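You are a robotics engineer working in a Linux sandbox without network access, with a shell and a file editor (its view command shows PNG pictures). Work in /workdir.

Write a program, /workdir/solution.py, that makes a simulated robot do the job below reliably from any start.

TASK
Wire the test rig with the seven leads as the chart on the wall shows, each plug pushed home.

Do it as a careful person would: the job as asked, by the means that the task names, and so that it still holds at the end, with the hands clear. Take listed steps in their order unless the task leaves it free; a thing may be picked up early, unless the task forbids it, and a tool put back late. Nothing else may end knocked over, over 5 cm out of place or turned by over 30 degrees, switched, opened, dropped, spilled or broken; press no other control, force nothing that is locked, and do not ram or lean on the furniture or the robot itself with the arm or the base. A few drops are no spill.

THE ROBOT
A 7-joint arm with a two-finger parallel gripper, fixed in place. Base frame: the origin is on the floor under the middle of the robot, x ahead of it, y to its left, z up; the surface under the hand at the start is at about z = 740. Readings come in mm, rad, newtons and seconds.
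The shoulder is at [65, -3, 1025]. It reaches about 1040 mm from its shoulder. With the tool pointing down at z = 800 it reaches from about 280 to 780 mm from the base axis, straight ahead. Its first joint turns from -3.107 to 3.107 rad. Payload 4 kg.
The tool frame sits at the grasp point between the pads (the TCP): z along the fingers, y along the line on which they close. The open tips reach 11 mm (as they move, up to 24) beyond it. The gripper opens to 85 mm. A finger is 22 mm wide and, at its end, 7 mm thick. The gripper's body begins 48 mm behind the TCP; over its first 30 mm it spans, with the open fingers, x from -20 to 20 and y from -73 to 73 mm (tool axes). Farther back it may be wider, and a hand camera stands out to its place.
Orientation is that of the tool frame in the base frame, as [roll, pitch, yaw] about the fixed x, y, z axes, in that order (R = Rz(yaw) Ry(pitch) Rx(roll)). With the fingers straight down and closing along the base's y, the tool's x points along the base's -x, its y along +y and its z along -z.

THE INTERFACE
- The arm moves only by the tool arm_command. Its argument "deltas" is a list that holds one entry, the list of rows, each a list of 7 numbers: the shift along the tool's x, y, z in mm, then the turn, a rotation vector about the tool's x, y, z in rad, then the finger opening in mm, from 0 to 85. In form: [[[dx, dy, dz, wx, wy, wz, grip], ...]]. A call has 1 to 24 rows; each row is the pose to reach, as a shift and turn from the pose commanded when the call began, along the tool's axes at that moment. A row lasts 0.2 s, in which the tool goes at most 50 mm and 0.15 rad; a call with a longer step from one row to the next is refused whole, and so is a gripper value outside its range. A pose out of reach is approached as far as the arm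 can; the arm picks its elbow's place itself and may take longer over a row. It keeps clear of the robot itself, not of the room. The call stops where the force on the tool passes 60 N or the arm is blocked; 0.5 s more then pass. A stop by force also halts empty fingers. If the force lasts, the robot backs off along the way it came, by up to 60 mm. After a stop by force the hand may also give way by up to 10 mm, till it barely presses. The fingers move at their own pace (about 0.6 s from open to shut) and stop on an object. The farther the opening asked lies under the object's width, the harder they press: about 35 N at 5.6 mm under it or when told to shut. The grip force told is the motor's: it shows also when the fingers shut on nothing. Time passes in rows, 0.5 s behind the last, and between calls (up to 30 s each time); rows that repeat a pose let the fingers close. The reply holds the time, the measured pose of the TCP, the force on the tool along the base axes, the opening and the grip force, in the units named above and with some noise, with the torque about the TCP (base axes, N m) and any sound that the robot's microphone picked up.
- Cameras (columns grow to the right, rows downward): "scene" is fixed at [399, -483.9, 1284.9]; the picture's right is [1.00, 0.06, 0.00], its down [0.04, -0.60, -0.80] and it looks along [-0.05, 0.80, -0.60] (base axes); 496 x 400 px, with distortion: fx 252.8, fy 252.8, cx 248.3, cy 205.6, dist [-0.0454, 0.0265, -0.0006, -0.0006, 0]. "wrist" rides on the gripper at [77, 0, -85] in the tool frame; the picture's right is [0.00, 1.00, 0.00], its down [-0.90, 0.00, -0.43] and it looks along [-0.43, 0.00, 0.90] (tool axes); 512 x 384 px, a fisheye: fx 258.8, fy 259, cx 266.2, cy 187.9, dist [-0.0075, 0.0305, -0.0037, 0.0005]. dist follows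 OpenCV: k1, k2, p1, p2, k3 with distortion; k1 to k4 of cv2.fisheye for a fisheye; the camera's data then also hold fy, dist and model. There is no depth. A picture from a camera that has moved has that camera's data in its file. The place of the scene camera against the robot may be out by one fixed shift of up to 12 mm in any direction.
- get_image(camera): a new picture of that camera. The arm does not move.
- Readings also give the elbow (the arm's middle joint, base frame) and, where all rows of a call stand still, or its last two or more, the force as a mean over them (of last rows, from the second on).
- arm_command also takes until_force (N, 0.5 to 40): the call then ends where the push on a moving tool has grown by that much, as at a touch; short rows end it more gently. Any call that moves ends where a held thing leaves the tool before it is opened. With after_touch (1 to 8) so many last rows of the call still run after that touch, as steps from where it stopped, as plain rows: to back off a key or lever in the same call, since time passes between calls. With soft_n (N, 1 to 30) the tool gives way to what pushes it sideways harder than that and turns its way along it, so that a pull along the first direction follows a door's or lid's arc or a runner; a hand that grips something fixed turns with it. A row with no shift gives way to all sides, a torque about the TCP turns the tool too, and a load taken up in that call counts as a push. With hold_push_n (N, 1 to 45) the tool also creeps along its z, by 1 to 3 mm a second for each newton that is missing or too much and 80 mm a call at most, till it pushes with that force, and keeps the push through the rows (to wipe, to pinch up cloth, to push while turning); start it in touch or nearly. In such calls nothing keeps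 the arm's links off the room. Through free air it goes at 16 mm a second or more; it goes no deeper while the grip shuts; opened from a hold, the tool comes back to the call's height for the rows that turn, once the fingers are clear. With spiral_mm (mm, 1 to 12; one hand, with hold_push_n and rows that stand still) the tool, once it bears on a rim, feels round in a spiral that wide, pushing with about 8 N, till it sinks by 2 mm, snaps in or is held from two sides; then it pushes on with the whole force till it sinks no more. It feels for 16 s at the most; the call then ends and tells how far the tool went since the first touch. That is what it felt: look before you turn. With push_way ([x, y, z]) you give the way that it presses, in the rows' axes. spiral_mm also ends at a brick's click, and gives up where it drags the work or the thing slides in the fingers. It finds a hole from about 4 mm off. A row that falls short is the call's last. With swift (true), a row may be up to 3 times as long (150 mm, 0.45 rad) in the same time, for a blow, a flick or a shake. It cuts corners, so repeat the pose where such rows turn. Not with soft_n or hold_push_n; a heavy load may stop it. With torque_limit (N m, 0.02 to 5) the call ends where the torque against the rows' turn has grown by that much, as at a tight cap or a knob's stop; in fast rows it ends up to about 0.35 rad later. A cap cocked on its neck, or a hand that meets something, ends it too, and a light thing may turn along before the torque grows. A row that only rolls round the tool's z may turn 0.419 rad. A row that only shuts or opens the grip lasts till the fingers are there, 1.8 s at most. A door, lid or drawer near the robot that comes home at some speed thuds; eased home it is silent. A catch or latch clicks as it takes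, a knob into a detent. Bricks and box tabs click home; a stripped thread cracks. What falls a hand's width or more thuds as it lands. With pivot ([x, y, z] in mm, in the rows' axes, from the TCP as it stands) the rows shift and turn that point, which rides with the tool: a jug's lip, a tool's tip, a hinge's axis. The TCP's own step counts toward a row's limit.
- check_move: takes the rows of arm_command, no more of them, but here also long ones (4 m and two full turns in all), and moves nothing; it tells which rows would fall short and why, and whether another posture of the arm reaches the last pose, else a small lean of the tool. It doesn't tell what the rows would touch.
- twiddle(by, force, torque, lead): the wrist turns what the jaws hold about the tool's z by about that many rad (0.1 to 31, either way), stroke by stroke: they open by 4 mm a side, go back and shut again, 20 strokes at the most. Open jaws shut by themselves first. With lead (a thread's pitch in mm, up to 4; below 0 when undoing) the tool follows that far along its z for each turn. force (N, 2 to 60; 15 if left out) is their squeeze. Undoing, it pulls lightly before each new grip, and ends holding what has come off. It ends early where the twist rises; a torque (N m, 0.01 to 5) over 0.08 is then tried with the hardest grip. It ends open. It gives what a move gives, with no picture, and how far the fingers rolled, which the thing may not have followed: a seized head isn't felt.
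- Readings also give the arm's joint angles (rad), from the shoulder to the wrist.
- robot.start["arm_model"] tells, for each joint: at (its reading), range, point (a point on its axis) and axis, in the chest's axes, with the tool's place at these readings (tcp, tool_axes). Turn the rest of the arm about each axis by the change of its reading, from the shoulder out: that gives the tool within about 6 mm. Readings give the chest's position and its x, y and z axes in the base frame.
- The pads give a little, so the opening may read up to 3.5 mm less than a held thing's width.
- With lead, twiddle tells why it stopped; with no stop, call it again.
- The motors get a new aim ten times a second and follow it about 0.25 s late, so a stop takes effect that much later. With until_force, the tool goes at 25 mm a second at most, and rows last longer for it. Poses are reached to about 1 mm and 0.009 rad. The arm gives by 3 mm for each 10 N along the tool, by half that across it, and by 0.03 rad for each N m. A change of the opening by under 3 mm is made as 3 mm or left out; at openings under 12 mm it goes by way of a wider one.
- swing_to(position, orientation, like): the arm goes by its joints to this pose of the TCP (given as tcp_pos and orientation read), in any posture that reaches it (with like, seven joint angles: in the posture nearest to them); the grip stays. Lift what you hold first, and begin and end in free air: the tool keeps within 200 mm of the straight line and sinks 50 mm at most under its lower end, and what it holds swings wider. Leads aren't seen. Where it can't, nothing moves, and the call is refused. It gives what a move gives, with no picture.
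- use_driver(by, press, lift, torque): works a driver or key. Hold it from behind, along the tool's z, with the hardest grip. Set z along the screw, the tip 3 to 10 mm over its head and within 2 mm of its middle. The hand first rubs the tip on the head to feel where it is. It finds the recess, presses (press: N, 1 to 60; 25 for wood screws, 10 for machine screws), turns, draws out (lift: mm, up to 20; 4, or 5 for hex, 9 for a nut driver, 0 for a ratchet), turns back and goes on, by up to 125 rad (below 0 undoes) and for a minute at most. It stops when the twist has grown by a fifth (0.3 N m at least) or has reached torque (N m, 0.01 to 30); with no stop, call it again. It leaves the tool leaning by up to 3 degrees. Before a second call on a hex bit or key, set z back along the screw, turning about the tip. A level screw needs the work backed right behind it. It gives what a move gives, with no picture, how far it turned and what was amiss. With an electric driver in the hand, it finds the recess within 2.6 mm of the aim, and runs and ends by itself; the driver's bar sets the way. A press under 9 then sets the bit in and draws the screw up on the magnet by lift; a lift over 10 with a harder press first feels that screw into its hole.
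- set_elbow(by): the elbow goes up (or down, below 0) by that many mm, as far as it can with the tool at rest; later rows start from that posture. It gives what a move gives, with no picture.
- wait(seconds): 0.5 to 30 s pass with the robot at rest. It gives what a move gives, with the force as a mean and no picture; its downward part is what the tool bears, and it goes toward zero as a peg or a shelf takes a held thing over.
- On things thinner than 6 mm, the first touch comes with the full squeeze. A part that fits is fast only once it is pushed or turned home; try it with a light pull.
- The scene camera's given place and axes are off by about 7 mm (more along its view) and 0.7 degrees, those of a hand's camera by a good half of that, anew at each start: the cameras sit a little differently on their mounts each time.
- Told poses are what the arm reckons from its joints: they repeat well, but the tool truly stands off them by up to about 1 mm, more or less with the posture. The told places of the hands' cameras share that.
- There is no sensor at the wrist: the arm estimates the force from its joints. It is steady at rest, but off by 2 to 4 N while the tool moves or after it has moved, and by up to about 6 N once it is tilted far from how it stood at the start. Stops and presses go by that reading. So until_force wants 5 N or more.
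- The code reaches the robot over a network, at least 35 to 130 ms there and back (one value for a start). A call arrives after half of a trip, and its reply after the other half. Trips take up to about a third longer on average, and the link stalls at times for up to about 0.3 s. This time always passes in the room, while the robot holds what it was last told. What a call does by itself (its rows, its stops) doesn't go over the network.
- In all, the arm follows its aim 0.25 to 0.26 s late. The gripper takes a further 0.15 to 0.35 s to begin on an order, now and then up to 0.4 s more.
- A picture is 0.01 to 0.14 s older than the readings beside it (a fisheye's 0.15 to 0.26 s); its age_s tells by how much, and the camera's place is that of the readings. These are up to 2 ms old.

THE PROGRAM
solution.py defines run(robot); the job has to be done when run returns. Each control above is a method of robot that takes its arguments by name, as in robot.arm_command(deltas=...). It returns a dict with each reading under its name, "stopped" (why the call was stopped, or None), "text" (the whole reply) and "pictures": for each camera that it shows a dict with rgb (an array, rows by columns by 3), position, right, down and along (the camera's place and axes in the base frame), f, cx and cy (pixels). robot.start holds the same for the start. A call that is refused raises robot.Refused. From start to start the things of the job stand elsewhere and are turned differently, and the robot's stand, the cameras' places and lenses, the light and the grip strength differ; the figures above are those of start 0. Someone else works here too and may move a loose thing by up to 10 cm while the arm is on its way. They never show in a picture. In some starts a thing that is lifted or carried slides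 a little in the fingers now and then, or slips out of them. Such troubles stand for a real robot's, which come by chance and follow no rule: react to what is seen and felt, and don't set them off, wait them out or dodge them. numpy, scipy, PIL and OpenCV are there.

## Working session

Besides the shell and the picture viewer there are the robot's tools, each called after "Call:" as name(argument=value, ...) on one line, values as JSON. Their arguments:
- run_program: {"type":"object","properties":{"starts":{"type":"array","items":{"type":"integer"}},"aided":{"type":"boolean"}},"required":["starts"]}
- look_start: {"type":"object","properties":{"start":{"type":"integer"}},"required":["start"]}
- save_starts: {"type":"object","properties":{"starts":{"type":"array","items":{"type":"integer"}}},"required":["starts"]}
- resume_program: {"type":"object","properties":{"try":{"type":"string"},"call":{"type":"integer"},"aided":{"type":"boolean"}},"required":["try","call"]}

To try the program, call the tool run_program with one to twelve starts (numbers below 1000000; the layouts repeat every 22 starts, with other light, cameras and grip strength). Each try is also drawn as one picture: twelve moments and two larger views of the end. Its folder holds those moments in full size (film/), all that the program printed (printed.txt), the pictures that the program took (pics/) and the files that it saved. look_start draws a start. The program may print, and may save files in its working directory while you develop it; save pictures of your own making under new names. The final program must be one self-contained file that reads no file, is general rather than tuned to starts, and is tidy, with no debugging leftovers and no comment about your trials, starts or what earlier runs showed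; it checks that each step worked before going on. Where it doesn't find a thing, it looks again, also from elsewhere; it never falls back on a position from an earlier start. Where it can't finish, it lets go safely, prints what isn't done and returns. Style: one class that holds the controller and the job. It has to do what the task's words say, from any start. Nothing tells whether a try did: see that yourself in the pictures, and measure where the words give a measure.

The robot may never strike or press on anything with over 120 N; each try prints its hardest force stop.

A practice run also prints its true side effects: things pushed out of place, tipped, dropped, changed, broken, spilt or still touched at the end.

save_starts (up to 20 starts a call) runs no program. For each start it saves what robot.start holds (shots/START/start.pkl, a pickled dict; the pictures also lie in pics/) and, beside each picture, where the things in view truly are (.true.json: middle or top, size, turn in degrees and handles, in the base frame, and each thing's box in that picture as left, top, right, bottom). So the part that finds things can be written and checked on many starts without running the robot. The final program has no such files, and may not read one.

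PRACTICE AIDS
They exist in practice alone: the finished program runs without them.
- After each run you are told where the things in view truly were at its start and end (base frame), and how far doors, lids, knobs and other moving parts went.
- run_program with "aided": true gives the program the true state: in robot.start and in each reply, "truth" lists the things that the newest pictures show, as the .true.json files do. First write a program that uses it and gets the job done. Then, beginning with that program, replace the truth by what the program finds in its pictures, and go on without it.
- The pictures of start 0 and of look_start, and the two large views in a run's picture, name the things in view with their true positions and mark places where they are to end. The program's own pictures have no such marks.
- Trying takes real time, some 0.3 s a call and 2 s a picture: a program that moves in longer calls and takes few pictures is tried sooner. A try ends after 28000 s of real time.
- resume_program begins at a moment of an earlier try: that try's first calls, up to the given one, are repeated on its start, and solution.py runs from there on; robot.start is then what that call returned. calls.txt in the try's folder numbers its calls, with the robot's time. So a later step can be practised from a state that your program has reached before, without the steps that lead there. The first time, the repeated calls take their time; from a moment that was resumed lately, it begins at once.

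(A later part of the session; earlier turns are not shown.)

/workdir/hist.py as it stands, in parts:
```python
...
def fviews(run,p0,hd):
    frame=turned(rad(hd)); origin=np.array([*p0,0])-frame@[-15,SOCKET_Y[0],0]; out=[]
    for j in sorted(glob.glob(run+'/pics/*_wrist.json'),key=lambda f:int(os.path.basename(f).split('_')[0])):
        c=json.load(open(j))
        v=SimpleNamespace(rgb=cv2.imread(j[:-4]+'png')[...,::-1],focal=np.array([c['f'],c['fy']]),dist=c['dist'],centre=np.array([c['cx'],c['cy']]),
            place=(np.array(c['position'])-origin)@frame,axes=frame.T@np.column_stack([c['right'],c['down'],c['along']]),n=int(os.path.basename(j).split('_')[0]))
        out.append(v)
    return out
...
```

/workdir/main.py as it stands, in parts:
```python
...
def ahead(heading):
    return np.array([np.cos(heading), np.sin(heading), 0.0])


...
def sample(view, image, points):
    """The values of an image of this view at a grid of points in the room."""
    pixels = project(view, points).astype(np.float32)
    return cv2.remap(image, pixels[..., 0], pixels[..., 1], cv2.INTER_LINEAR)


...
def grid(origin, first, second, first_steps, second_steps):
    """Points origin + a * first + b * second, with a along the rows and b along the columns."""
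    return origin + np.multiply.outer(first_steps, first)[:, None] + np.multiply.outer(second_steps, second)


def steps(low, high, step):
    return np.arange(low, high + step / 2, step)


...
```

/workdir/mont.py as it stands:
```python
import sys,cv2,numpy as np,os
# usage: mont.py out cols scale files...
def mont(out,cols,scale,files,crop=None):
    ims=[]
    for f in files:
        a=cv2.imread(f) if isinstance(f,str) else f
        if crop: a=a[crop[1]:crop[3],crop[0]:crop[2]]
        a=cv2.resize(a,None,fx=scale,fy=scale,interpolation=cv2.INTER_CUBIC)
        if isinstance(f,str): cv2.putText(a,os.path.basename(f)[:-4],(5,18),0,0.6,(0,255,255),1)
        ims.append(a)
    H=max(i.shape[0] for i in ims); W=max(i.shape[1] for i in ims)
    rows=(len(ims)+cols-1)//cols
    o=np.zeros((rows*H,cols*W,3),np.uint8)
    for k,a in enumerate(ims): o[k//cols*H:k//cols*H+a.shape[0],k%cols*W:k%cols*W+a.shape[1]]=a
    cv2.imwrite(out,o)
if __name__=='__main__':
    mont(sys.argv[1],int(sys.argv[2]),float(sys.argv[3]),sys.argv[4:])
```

```bash
cd /workdir && cat src/a_base.py && cat build.py && cat ed.py && cat a1.txt
```

```text
"""Wires the test rig with its seven leads, as the chart on the wall shows.

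Lengths are in mm and angles in rad. Once the rig is found, everything is reckoned in the rig
frame: x points into the front panels (they are the plane x = 0), y to the left, z up from the floor.
"""
from contextlib import suppress
from functools import lru_cache
from itertools import combinations, permutations
from types import SimpleNamespace

import cv2
import numpy as np
from scipy import ndimage
from scipy.optimize import least_squares
from scipy.spatial.transform import Rotation

rad = np.radians
UP = np.array([0.0, 0.0, 1.0])

# The rig: its sockets from left to right, each in the middle of a coloured plate.
TABLE_Z = 740.0
SOCKET_Z = 780.0
PLATE = np.array([32.0, 23.0])
PLATE_CORNERS = np.array([[0, y, z] for y in (-0.5, 0.5) for z in (-0.5, 0.5)])
SOCKET_NAMES = ("hub DC IN", "hub NET", "supply OUT 1", "supply OUT 2", "console NET", "console DC IN",
                "console USB", "console VIDEO", "console AUDIO", "analyser USB", "analyser IN",
                "analyser OUT", "monitor AUDIO", "monitor VIDEO")
SOCKET_COLOURS = ("red", "yellow", "red", "red", "yellow", "red", "blue", "black", "green", "blue",
                  "black", "black", "green", "black")
SOCKET_Y = 365.0 - np.cumsum([0, 49, 78, 53, 80, 47, 48, 49, 48, 63, 48, 50, 67, 52])
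# Devices as (left side, right side, top).
DEVICES = ((392, 288, 807), (274, 149, 843), (132, -114, 808), (-125, -271, 828), (-285, -401, 905))
WALL_X = 200.0
TABLE_X, TABLE_Y = (-328.0, 0.0), (-408.0, 412.0)

# The leads: width and height of a plug's body, and the length of its metal tip.
PLUGS = {"red": (13.0, 13.0, 9.0), "yellow": (16.0, 14.0, 12.0), "blue": (18.0, 12.0, 8.5),
         "green": (12.0, 12.0, 14.0), "black": (21.0, 12.0, 8.5)}
COLOURS = list(PLUGS)
BODY = 30.0
CABLE = 368.0
STRIDE = 6.0
# From this score on, a sighting of a plug is trusted.
SURE = 1.05
# A gripped plug is drawn this far back before it is lifted, so that no cable stays on its nose.
DRAW = 26.0
# With the TCP this high, the fingers are beyond the reach of a lead that is plugged in.
FREE_Z = 985.0
# Ways to offer a plug that may sit askew in the fingers: nose up (degrees), to the left, up.
# The later ones are tried only when a new grip hasn't helped.
OFFERS = ((0, 0, 0), (0, -2.5, 0), (0, 2.5, 0), (-6, 0, -3), (0, 0, -3), (6, 0, 0), (-11, 0, -5.5), (13, 0, 0), (0, 0, 3), (19, 0, 0))

# The hand, in tool axes.
CAMERA = np.array([77.0, 0.0, -85.0])
FINGER_END = 24.0
FINGER_HALF = 11.0
WRIST_BEHIND = 309.5
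SAG, NOD = 0.35, 0.0025
SHOULDER = np.array([60.0, 0.0, 1025.0])
UPPER_ARM, FOREARM = 420.0, 315.0


# ---------------------------------------------------------------- geometry and the camera

def ahead(heading):
    return np.array([np.cos(heading), np.sin(heading), 0.0])


def turned(heading):
    return np.column_stack([ahead(heading), ahead(heading + np.pi / 2), UP])


def wrap(angle):
    return (angle + np.pi) % (2 * np.pi) - np.pi


def ramp(value, low, high):
    return np.clip((value - low) / (high - low), 0.0, 1.0)


def hand_axes(heading, tilt):
    """Tool axes with the fingers `tilt` off the vertical towards `heading`, the camera in front."""
    x = np.cos(tilt) * ahead(heading) + np.sin(tilt) * UP
    z = np.sin(tilt) * ahead(heading) - np.cos(tilt) * UP
    return np.column_stack([x, np.cross(z, x), z])


def box(xs, ys, zs):
    return np.array([[x, y, z] for x in xs for y in ys for z in zs], float)


def gripper_parts(opening):
    """The palm, and the pad, carrier and two links of each finger, as convex parts in tool axes."""
    y = opening / 2
    end = FINGER_END - 57 + np.sqrt(57 ** 2 - (y - 5) ** 2)
    crank = 0.58 - np.arcsin((y - 5) / 57)
    knuckle_y, knuckle_z = 31 + 32 * np.cos(crank), -85 + 32 * np.sin(crank)
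    finger = [box((-11, 11), (y, y + 7.5), (end, end - 38)),
              np.vstack([box((-8, 8), (y, y + 12.5), (end - 10, end - 38)), box((-8, 8), (y + 15,), (end - 38,))]),
              np.vstack([box((-19, 19), (y + 1, y + 14), (end - 46,)), box((-19, 19), (7, 19), (-85,)),
                         box((-8, 8), (y + 25,), (end - 48,))]),
              np.vstack([box((-14, 14), (y + 18, y + 31), (end - 50,)),
                         box((-14, 14), (knuckle_y + 7,), (knuckle_z + 4, knuckle_z - 7)), box((-14, 14), (25,), (-85,))])]
    palm = np.vstack([box((-20, 20), (-30, 30), (-55,)), box((-33, 33), (-33, 33), (-90,))])
    return [palm] + [part * [1, side, 1] for part in finger for side in (1, -1)]


def pose(place, heading, tilt):
    return SimpleNamespace(place=np.array(place, float), heading=heading, tilt=tilt)


def between(start, end, step):
    """Poses along the straight way from one pose to another, at most a step apart, without the first."""
    shift, turn, nod = end.place - start.place, end.heading - start.heading, end.tilt - start.tilt
    count = int(max(1, np.ceil(np.linalg.norm(shift) / step), np.ceil(np.hypot(turn, nod) / 0.12)))
    return [pose(start.place + share * shift, start.heading + share * turn, start.tilt + share * nod)
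            for share in np.arange(1, count + 1) / count]


def shifted(start, shift):
    return pose(start.place + shift, start.heading, start.tilt)


def drawn_back(start, distance):
    """The pose that lies this far back along the fingers."""
    return shifted(start, -distance * hand_axes(start.heading, start.tilt)[:, 2])


@lru_cache(maxsize=None)
def hand_points(opening):
    """Points all over the hand, in tool axes, and the margin that each needs (some for the cameras)."""
    housings = [np.vstack([box((96,), (-22, 22), (-76,)), box((58,), (-22, 22), (-94,)), box((107,), (-22, 22), (-99, -117))]),
                box((-58, 78), (-48, 48), (-150, -190)), box((-58,), (-22, 22), (-75, -125))]
    points = [np.unique(np.vstack([(part[:, None] * share + part * (1 - share)).reshape(-1, 3)
                                   for part in parts for share in (0.25, 0.5)]).round(1), axis=0)
              for parts in (gripper_parts(opening), housings)]
    return np.vstack(points), np.repeat([0.0, 10.0], [len(part) for part in points])


def seated_box(socket):
    """The lowest and the highest corner of the plug in a socket, with its boot."""
    width, height, _ = PLUGS[SOCKET_COLOURS[socket]]
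    return [0, SOCKET_Y[socket], SOCKET_Z] + np.array([[-BODY - 8, -width / 2, -height / 2], [0, width / 2, height / 2]])


def clearance(target, opening, seated=()):
    """How far the hand stays from the devices, the wall and the plugs in these sockets (up to 30)."""
    points, margins = hand_points(round(opening))
    points = target.place + points @ hand_axes(target.heading, target.tilt).T
    obstacles = [((0, right, 0), (WALL_X, left, top)) for left, right, top in DEVICES]
    obstacles += [((WALL_X, -2000, 0), (2000, 2000, 2000)), *map(seated_box, seated)]
    near = points[:, 0] > -75
    return min((np.linalg.norm(points[near] - np.clip(points[near], *corners), axis=1) - margins[near]).min(initial=30.0)
               for corners in obstacles)


def posture(place, axes):
    """Joint angles that bring the tool to a pose in the base frame with the elbow up."""
    wrist = place - WRIST_BEHIND * axes[:, 2] - SHOULDER
    reach = np.linalg.norm(wrist)
    turn = np.arctan2(wrist[1], wrist[0])
    lean = np.arccos(wrist[2] / reach) - np.arccos(np.clip((UPPER_ARM ** 2 + reach ** 2 - FOREARM ** 2) / (2 * UPPER_ARM * reach), -1, 1))
    bend = np.arccos(np.clip((reach ** 2 - UPPER_ARM ** 2 - FOREARM ** 2) / (2 * UPPER_ARM * FOREARM), -1, 1))
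    roll, pitch, spin = (Rotation.from_euler("ZY", [turn, lean + bend]).inv() * Rotation.from_matrix(axes * [-1, -1, 1])).as_euler("ZYZ")
    return np.array([turn, lean, 0.0, bend, -roll, pitch, -spin])


def camera_pose(place, heading, tilt):
    """The pose of the hand that brings its camera to `place`."""
    return pose(np.array(place, float) - hand_axes(heading, tilt) @ CAMERA, heading, tilt)


def mount(view, error):
    """Sets a view's camera from its told place and the mounting error (shift, turn; camera axes)."""
    view.place = view.told_place + view.told_axes @ error[:3]
    view.axes = view.told_axes @ Rotation.from_rotvec(error[3:]).as_matrix()


def project(view, points):
    """Pixels at which the fisheye camera sees the points."""
    x, y, z = np.moveaxis((points - view.place) @ view.axes, -1, 0)
    off = np.hypot(x, y) + 1e-9
    angle = np.arctan2(off, z)
    scale = angle * np.polyval([*view.dist[::-1], 1.0], angle * angle) / off
    return np.stack([x * scale, y * scale], -1) * view.focal + view.centre


def sample(view, image, points):
    """The values of an image of this view at a grid of points in the room."""
    pixels = project(view, points).astype(np.float32)
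    return cv2.remap(image, pixels[..., 0], pixels[..., 1], cv2.INTER_LINEAR)


def in_sight(view, points):
    """Which points of a grid lie in the picture and aren't hidden by the hand."""
    return sample(view, view.clear, points) > 0.5


def outline(view, parts):
    """A mask of the pixels covered by these convex parts, each given by its corners."""
    mask = np.zeros(view.rgb.shape[:2], np.uint8)
    for corners in parts:
        cv2.fillConvexPoly(mask, cv2.convexHull(np.round(project(view, corners)).astype(np.int32)), 1)
    return mask


def unhidden(view, seated):
    """A mask of the pixels inside the lens's circle that show neither the fingers nor a seated plug."""
    plugs = [box(*seated_box(socket).T) for socket in seated]
    hidden = outline(view, [view.tcp + part @ view.tool.T for part in gripper_parts(view.opening)]
                     + [corners for corners in plugs if ((corners - view.place) @ view.axes[:, 2] > 20).all()])
    rows, columns = np.indices(hidden.shape)
    hidden[np.hypot(columns - view.centre[0], rows - view.centre[1]) > 268] = 1
    hidden[[0, -1]] = hidden[:, [0, -1]] = 1
    return 1 - cv2.dilate(hidden, np.ones((5, 5), np.uint8)).astype(np.float32)


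def grid(origin, first, second, first_steps, second_steps):
    """Points origin + a * first + b * second, with a along the rows and b along the columns."""
    return origin + np.multiply.outer(first_steps, first)[:, None] + np.multiply.outer(second_steps, second)


def steps(low, high, step):
    return np.arange(low, high + step / 2, step)


def chroma(rgb, blur=0.7):
    """Per pixel: log red/green, log green/blue and log brightness."""
    red, green, blue = np.moveaxis(np.log(cv2.GaussianBlur(rgb.astype(np.float32), (0, 0), blur) + 8), -1, 0)
    return np.stack([red - green, green - blue, (red + green + blue) / 3], -1)


def tint(rgb, colour):
    """Per pixel: how strongly it tends towards a lead's colour."""
    a, b, light = np.moveaxis(chroma(rgb, 1.0), -1, 0)
    return {"red": a, "yellow": b + a / 2, "blue": -a - b, "green": b / 2 - a, "black": -light - 0.8 * (a + b)}[colour]


import glob,sys,re,pickle
code=''.join(open(f).read() for f in sorted(glob.glob('/workdir/src/[a-z]_*.py')))
open('/workdir/main.py','w').write(code)
REC='''

class _Rec:
    def __init__(s, r):
        s.r = r; s.start = r.start; s.Refused = r.Refused; s.log = [('start', {}, s.lean(r.start))]; s.w = None
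    def lean(s, rep):
        rep = dict(rep)
        if rep.get('pictures'):
            rep['pictures'] = {c: {k: v for k, v in p.items() if k != 'rgb'} for c, p in rep['pictures'].items()}
        w = getattr(s, '__dict__').get('w')
        if w is not None:
            rep['state'] = dict(origin=w.origin.tolist(), frame=w.frame.tolist(), mount_error=w.mount_error.tolist(),
                                sockets=None if w.sockets is None else w.sockets.tolist(), links=w.links, seated=sorted(w.seated), opening=float(w.opening))
        return rep
    def __getattr__(s, name):
        def call(**kw):
            try:
                rep = getattr(s.r, name)(**kw)
            except s.Refused as e:
                s.log.append((name, kw, str(e))); raise
            s.log.append((name, kw, s.lean(rep)))
            return rep
        return call


_STATE = %s
def run(robot):
    import pickle
    import sys
    rec = _Rec(robot)
    out, sys.stdout = sys.stdout, open('say.txt', 'w')
    try:
        w = rec.w = Wiring(rec)
        if _STATE:
            for k, v in _STATE.items():
                setattr(w, k, set(v) if k == 'seated' else v if k in ('links', 'opening') else np.array(v))
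            w.resync()
            w.find_rig = w.find_links = lambda: None
        %s
    finally:
        pickle.dump(rec.log, open('log.pkl', 'wb'))
        sys.stdout.close(); sys.stdout = out
        print(''.join([l[:100].rstrip() + chr(10) for l in open('say.txt') if not l[0].isdigit()][-4:]))
'''
state=None; act='w.work()'
if 'resume' in sys.argv:
    i=sys.argv.index('resume'); log=pickle.load(open(sys.argv[i+1]+'/log.pkl','rb')); state=log[int(sys.argv[i+2])][2]['state']
    print(state['seated'])
if 'act' in sys.argv:
    act=open(sys.argv[sys.argv.index('act')+1]).read().replace('\n','\n        ')
if 'final' in sys.argv:
    code=re.sub(r'    def say\(self, \*words\):\n.*\n\n','',code)
    code=re.sub(r'^ *self\.say\(.*\n','',code,flags=re.M)
    code=re.sub(r'^.*# DEV\n','',code,flags=re.M)
    open('/workdir/solution.py','w').write(code)
else:
    open('/workdir/solution.py','w').write(code+REC%(repr(state),act))
def sub(path, old, new):
    s=open(path).read()
    assert s.count(old)==1,(path,old,s.count(old))
    open(path,'w').write(s.replace(old,new))
def span(path, first, last, new):
    s=open(path).read(); i=s.index(first); j=s.index(last,i+1) if last else len(s)
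    open(path,'w').write(s[:i]+new+s[j:])
A,B,C,D,E,Z=['/workdir/src/'+n+'.py' for n in ('a_base','b_rig','c_chart','d_plugs','e_plan','z_ctrl')]
print(w.at.place.round(), np.degrees([w.at.heading, w.at.tilt]).round())
for dx in (-150, -90):
  for tilt in (w.at.tilt, rad(20), 0):
    out=[]
    for dy in (0, -60, 60, -120, 120, -200, 200):
        top = pose([dx, w.at.place[1]+dy, 985], w.at.heading, tilt)
        r = robot.check_move(deltas=w.rows([(p, 26) for p in between(w.at, top, 30)]))
        out.append('ok' if 'every row' in r['text'] else r['text'][17:27])
    print(dx, round(np.degrees(tilt)), out)
top = pose([-150, w.at.place[1], 1000], 0, rad(20))
w.swing(top)
print(w.reading['text'][:300])
```

```bash
cd /workdir && sed -n 255,335p src/z_ctrl.py
```

```text
        """The plug and socket to do next. A begun lead is finished first, unless it keeps giving trouble."""
        free = [k for k in range(len(SOCKET_Y)) if k not in self.seated]
        begun = [k for k in free if self.partner(k) in self.seated and self.tries[k] < 6]
        colours = [colour for colour in COLOURS if any(SOCKET_COLOURS[k] == colour for k in begun or free)]
        views, surplus = self.survey(colours)
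        if surplus and self.inspect() - self.seated:
            return self.next_end()
        leads = [lead for colour in colours for lead in self.leads(views, colour)]
        if not leads:
            self.tries[begun] += 2
            self.phantoms = []
            guess = self.hidden_plug(views, colours[0])
            if guess:
                self.tug(guess)
            raise RuntimeError(f"a {colours[0]} plug was not found")
        rank = [(max(self.tries[socket] // 6 for _, socket in lead), len(lead)) for lead in leads]
        leads = [lead for lead, own in zip(leads, rank) if own == min(rank)]
        lead = leads[lead_order(leads, [hanging_route(lead[0][1], self.partner(lead[0][1])) for lead in leads])[0]]
        finished = [hanging_route(*link) for link in self.links if set(link) <= self.seated]
        if len(lead) == 2:
            lead = min(lead, lead[::-1], key=lambda order: trouble(*order, finished) + self.tries[order[0][1]] / 4)
        return lead[0]

    # ------------------------------------------------------------ handling a plug

    def holding(self, front, heading, pitch=0.0):
        """The hand's pose that brings the middle of the held plug's front to this place, its nose raised by `pitch`."""
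        tilt = self.held.tilt + pitch
        return pose(front - hand_axes(heading, tilt) @ self.held.front, heading, tilt)

    def held_front(self):
        place, axes = self.measured()
        return place + axes @ self.held.front

    def find_again(self, plug, view):
        """The plug as this view shows it, or None."""
        near = [other for other in find_plugs(view, [plug.colour], plug.spot - 25, plug.spot + 25)
                if np.linalg.norm(other.spot - plug.spot) < 15 and abs(wrap(other.heading - plug.heading)) < 0.5]
        return refine(max(near, key=lambda other: other.score - np.linalg.norm(other.spot - plug.spot) / 25)) if near else None

    def reach_down(self, target, opening, by_way_of=()):
        """Comes in along the fingers, by feel; through the poses on the way, if any, they stay shut.

        Returns whether the hand got there.
        """
        self.travel(drawn_back([*by_way_of, target][0], 55), 0 if by_way_of else opening, step=20)
        if by_way_of:
            if not self.move(*by_way_of, until_force=10):
                return False
            self.move(self.at, opening=opening, rest=3)
        self.move(target, until_force=8)
        return self.measured()[0][2] < target.place[2] + 2.5

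    def pinch(self):
        """Shuts the fingers and returns the width of what they hold."""
        self.move(self.at, opening=0, rest=3)
        return self.reading["width"]

    def slip_away(self, target):
        """Moves the empty hand by feel. A cable that clings to the fingers is given slack, so that it slides off them."""
        start = self.at
        for limit, side in ((8, 1), (8, -1), (12, 1), (12, -1), (20, 0), (35, 0)):
            if self.move(target, until_force=limit) or not self.reading["stopped"]:
                return
            self.look()  # DEV
            way = start.place - self.at.place
            slack = shifted(self.at, way * min(1, 40 / (np.linalg.norm(way) + 1e-9)))
            forward = np.clip(-90 - slack.place[0], 0, 45) * ahead(0)
            place = np.maximum(slack.place + forward + 15 * side * ahead(slack.heading + np.pi / 2), [-np.inf, -np.inf, 785])
            options = [pose(place, slack.heading, tilt) for tilt in (rad(-5), slack.tilt)]
            loose = next((option for option in options if self.possible([option], self.opening)), None)
            self.move(loose or slack, until_force=limit + 5)
            target = shifted(target, forward) if loose else target
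            self.say("shed", self.at.place.round(), round(np.degrees(self.at.tilt)), self.force().round())

    def let_go(self, opening):
        """Opens the fingers and takes them beyond the reach of the leads. Returns a view from on the way."""
        self.move(self.at, opening=opening, rest=3)
        self.held = None
        self.slip_away(drawn_back(self.at, 75))
        view = self.look()
```

```bash
cd /workdir && cat ends3.py && python3 ends3.py x runs/026_start1{44,45,46,48,49,50,51,52,60}; ls runs/026_start153 | head -20; cat runs/026_start153/printed.txt | head -20; sed -n 135,160p runs/026_start153/calls.txt | cut -c1-220
```

```text
import sys,glob,json,os,numpy as np,cv2
from mont import mont
rows=[];charts=[]
for run in sys.argv[2:]:
    J=sorted(glob.glob(run+'/pics/*_wrist.json'),key=lambda f:int(os.path.basename(f).split('_')[0]))
    C=[json.load(open(j)) for j in J]
    insp=[(j,c) for j,c in zip(J,C) if abs(c['position'][2]-990)<3 and c['along'][2]<-0.99]
    keep=insp[-6:]
    last=J.index(keep[-1][0]); 
    keep.sort(key=lambda jc:np.dot(jc[1]['position'],jc[1]['right']))
    print(run[5:],'inspection pictures',len(insp),'pictures after the last',len(J)-1-last)
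    strip=np.hstack([cv2.imread(j[:-4]+'png')[98:182,180:352] for j,c in keep])
    strip=cv2.resize((255*(strip/255.)**0.75).astype(np.uint8),None,fx=1.85,fy=1.85,interpolation=cv2.INTER_CUBIC)
    cv2.putText(strip,run[-3:],(3,150),0,0.6,(0,0,255),2); rows.append(strip)
    j=[j for j,c in zip(J,C) if c['position'][2]>1135 and c['along'][2]>-0.8][-1]
    im=cv2.imread(j[:-4]+'png')[0:230,40:490].copy(); cv2.putText(im,run[-3:],(3,18),0,0.6,(0,0,255),2); charts.append(im)
cv2.imwrite('v/a.png',np.vstack(rows[:6])); cv2.imwrite('v/b.png',np.vstack(rows[6:])); mont('v/c.png',3,1.1,charts)
026_start144 inspection pictures 6 pictures after the last 1
026_start145 inspection pictures 6 pictures after the last 1
026_start146 inspection pictures 12 pictures after the last 1
026_start148 inspection pictures 6 pictures after the last 1
026_start149 inspection pictures 12 pictures after the last 1
026_start150 inspection pictures 31 pictures after the last 1
026_start151 inspection pictures 6 pictures after the last 1
026_start152 inspection pictures 11 pictures after the last 1
026_start160 inspection pictures 6 pictures after the last 1
calls.txt
film
film.png
log.pkl
pics
printed.txt
solution.py
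Setback: the way up was barred
Setback: a pose was out of reach
Setback: a pose was out of reach
Setback: a pose was out of reach
Setback: a pose was out of reach
Setback: a pose was out of reach
Setback: a pose was out of reach
Setback: a pose was out of reach
Setback: a pose was out of reach
Setback: a pose was out of reach
Setback: a pose was out of reach
Setback: a pose was out of reach
Setback: a pose was out of reach
Setback: a pose was out of reach
Setback: a pose was out of reach
Setback: a pose was out of reach
Setback: a pose was out of reach
Setback: a pose was out of reach
Setback: a pose was out of reach
Setback: a pose was out of reach
135 270.3 s arm_command
136 272.1 s arm_command
137 275.9 s arm_command
138 282.2 s arm_command
139 283.8 s arm_command
140 285.6 s arm_command
141 286.7 s arm_command
142 287.8 s arm_command
143 289.0 s arm_command
144 290.1 s arm_command
145 291.1 s arm_command
146 292.8 s arm_command
147 296.4 s arm_command
148 296.4 s get_image
149 298.0 s arm_command
150 298.8 s arm_command
151 300.8 s arm_command
152 301.5 s arm_command
153 301.6 s get_image
154 302.3 s arm_command
155 303.1 s arm_command
156 303.8 s arm_command
157 305.6 s arm_command
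158 306.3 s arm_command
159 306.4 s get_image
160 307.1 s arm_command
```

View /workdir/v/a.png

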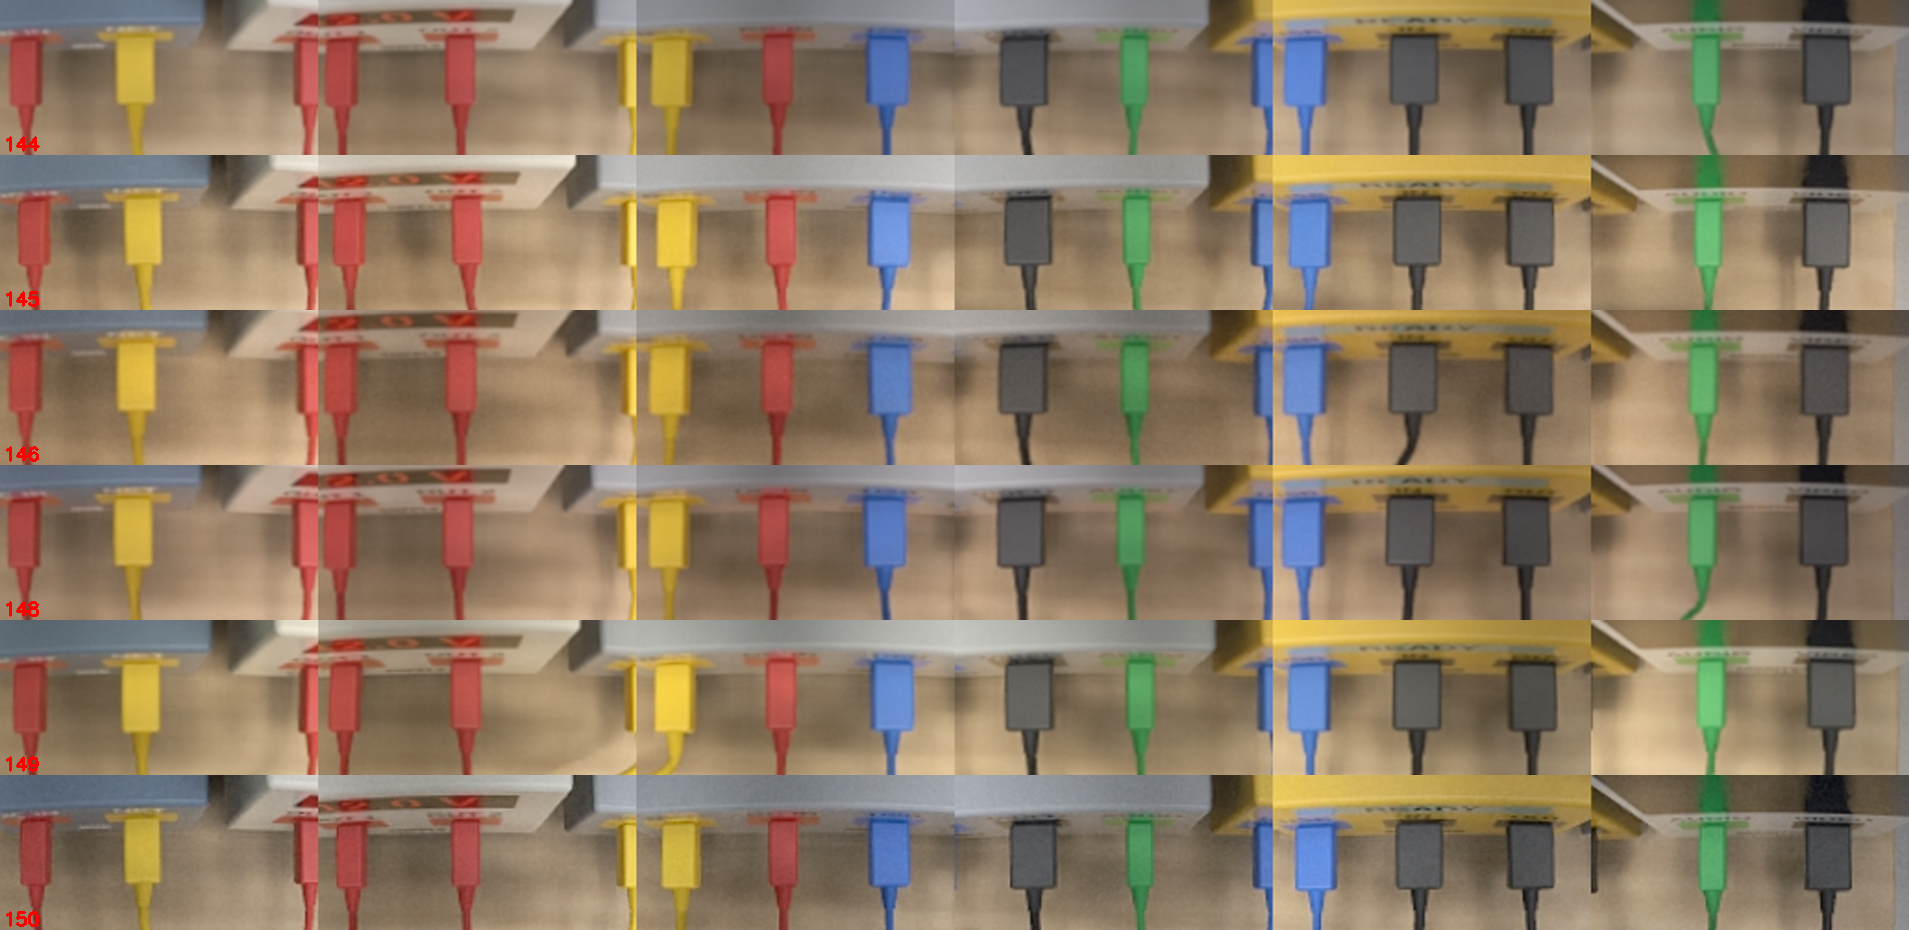

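View /workdir/v/b.png

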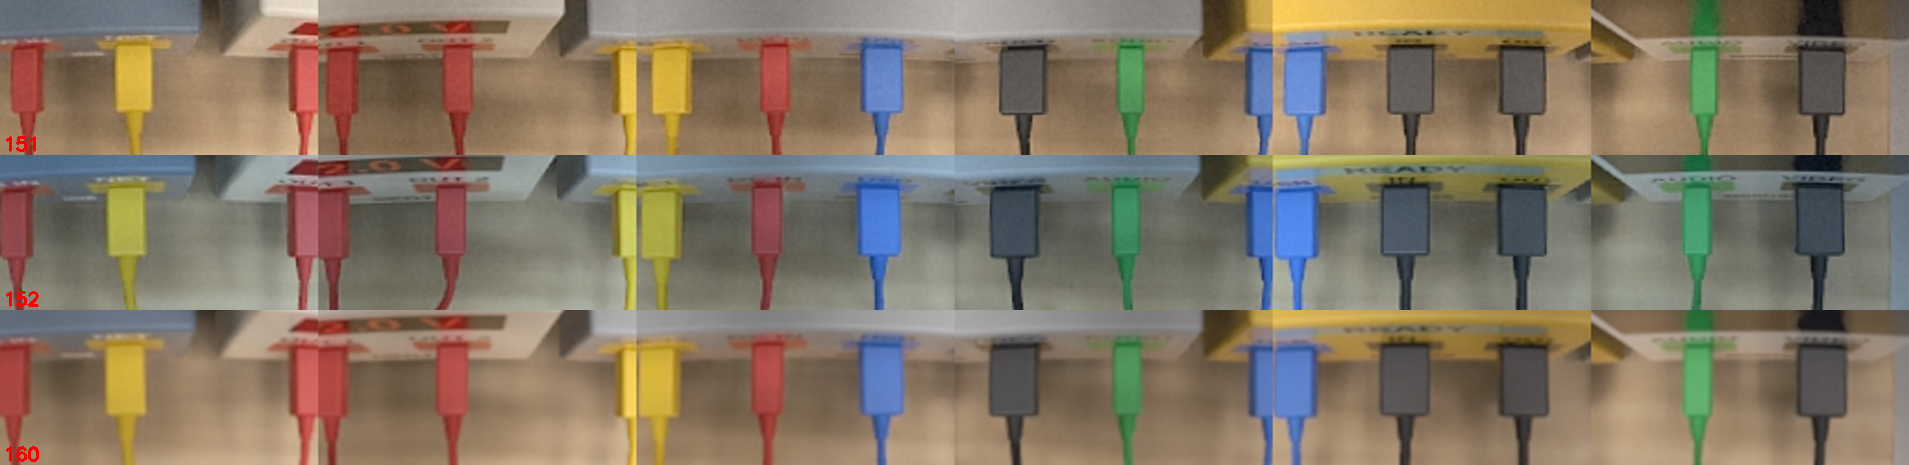

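View /workdir/v/c.png

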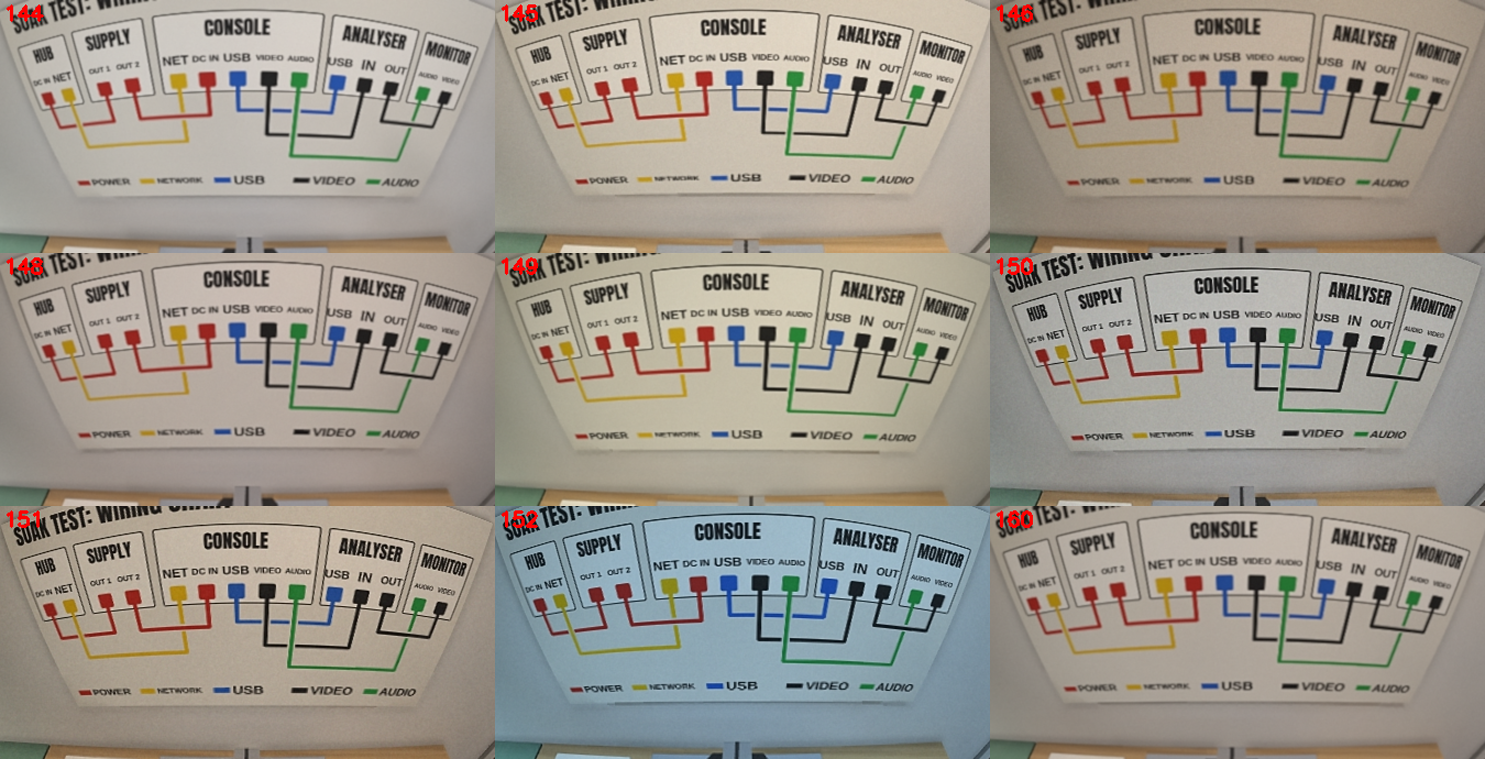

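```bash
cd /workdir && cat runs/026_start149/printed.txt; wc -l runs/026_start149/calls.txt; ls runs/026_start149/pics | wc -l; cat hist.py; grep -n "def pairs" -A4 src/*.py; for s in 144 145 146 148 150 151 152 160; do echo $s $(tail -1 runs/026_start$s/calls.txt) $(cat runs/026_start$s/printed.txt | tr '\n' '|'); done
```

```text
All seven leads are plugged in.
788 runs/026_start149/calls.txt
338
# history of one socket in a final-build run: hist.py run socket x0 y0 (true place of the plug in socket 0) heading
import sys,glob,json,os,numpy as np,cv2
from main import *
from mont import mont
def fviews(run,p0,hd):
    frame=turned(rad(hd)); origin=np.array([*p0,0])-frame@[-15,SOCKET_Y[0],0]; out=[]
    for j in sorted(glob.glob(run+'/pics/*_wrist.json'),key=lambda f:int(os.path.basename(f).split('_')[0])):
        c=json.load(open(j))
        v=SimpleNamespace(rgb=cv2.imread(j[:-4]+'png')[...,::-1],focal=np.array([c['f'],c['fy']]),dist=c['dist'],centre=np.array([c['cx'],c['cy']]),
            place=(np.array(c['position'])-origin)@frame,axes=frame.T@np.column_stack([c['right'],c['down'],c['along']]),n=int(os.path.basename(j).split('_')[0]))
        out.append(v)
    return out
if __name__=='__main__':
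    ims=[]
    for run,s,p0,hd in [('runs/023_start125',11,(570,252),0),('runs/023_start124',10,(225,652),45),('runs/023_start131',9,(154,722),45)]:
        row=[]
        for v in fviews(run,p0,hd):
            c=np.array([-15,SOCKET_Y[s],786.])
            if np.linalg.norm(v.place-c)>260 or abs(v.place[1]-c[1])>75: continue
            im=sample(v,np.ascontiguousarray(v.rgb),grid(c,-ahead(0),-ahead(np.pi/2),steps(-30,60,0.3),steps(-30,30,0.3)))[...,::-1]
            im=(255*(im/255.)**0.7).astype(np.uint8).copy(); cv2.putText(im,'%s %d'%(run[-3:],v.n),(5,18),0,0.6,(0,0,255),1); row.append(im)
        row=row[-8:]; ims+=row+[0*row[0]]*(8-len(row))
    mont('v/a.png',8,1,ims)
src/d_plugs.py:71:def pairs(first, second):
src/d_plugs.py-72-    return [(a, b) for a in first for b in second]
src/d_plugs.py-73-
src/d_plugs.py-74-
src/d_plugs.py-75-def lattice(centre, *ranges):
144 409 833.7 s arm_command All seven leads are plugged in.|
145 410 858.7 s arm_command All seven leads are plugged in.|
146 498 1006.6 s arm_command All seven leads are plugged in.|
148 408 819.4 s arm_command All seven leads are plugged in.|
150 485 943.6 s arm_command All seven leads are plugged in.|
151 356 725.0 s arm_command All seven leads are plugged in.|
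152 383 782.7 s arm_command All seven leads are plugged in.|
160 364 744.8 s arm_command All seven leads are plugged in.|
```

View /workdir/runs/026_start149/film.png

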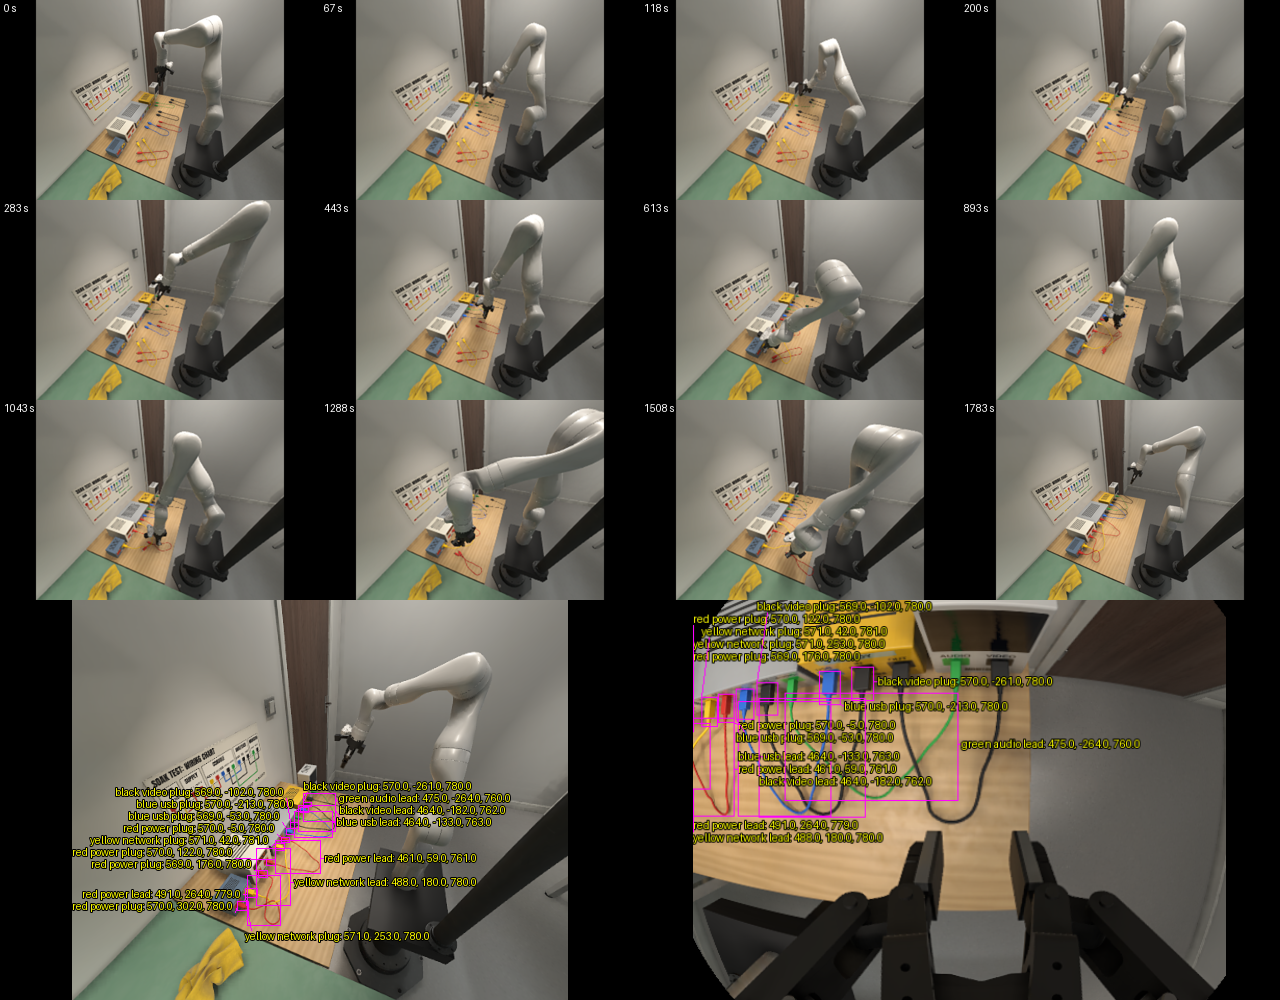

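```bash
cd /workdir && cat > t149.py <<'E'
from hist import *
V=fviews('runs/026_start149',(570,302),0)
ims=[]
last=-99
for v in V:
    if v.place[2]>1060 and v.place[1]>200 and v.axes[2,2]<-0.95 and v.n>20:
        im=sample(v,np.ascontiguousarray(v.rgb),grid(np.array([0,0,745.]),-ahead(0),-ahead(np.pi/2),steps(-10,300,1),steps(-420,-20,1)))[...,::-1].copy()
        cv2.putText(im,'%d'%v.n,(5,18),0,0.6,(0,0,255),2); ims.append(im)
print(len(ims))
idx=np.unique(np.linspace(0,len(ims)-1,min(20,len(ims))).round().astype(int))
mont('v/a.png',5,1,[ims[i] for i in idx])
E
python3 t149.py
```

```text
37
```

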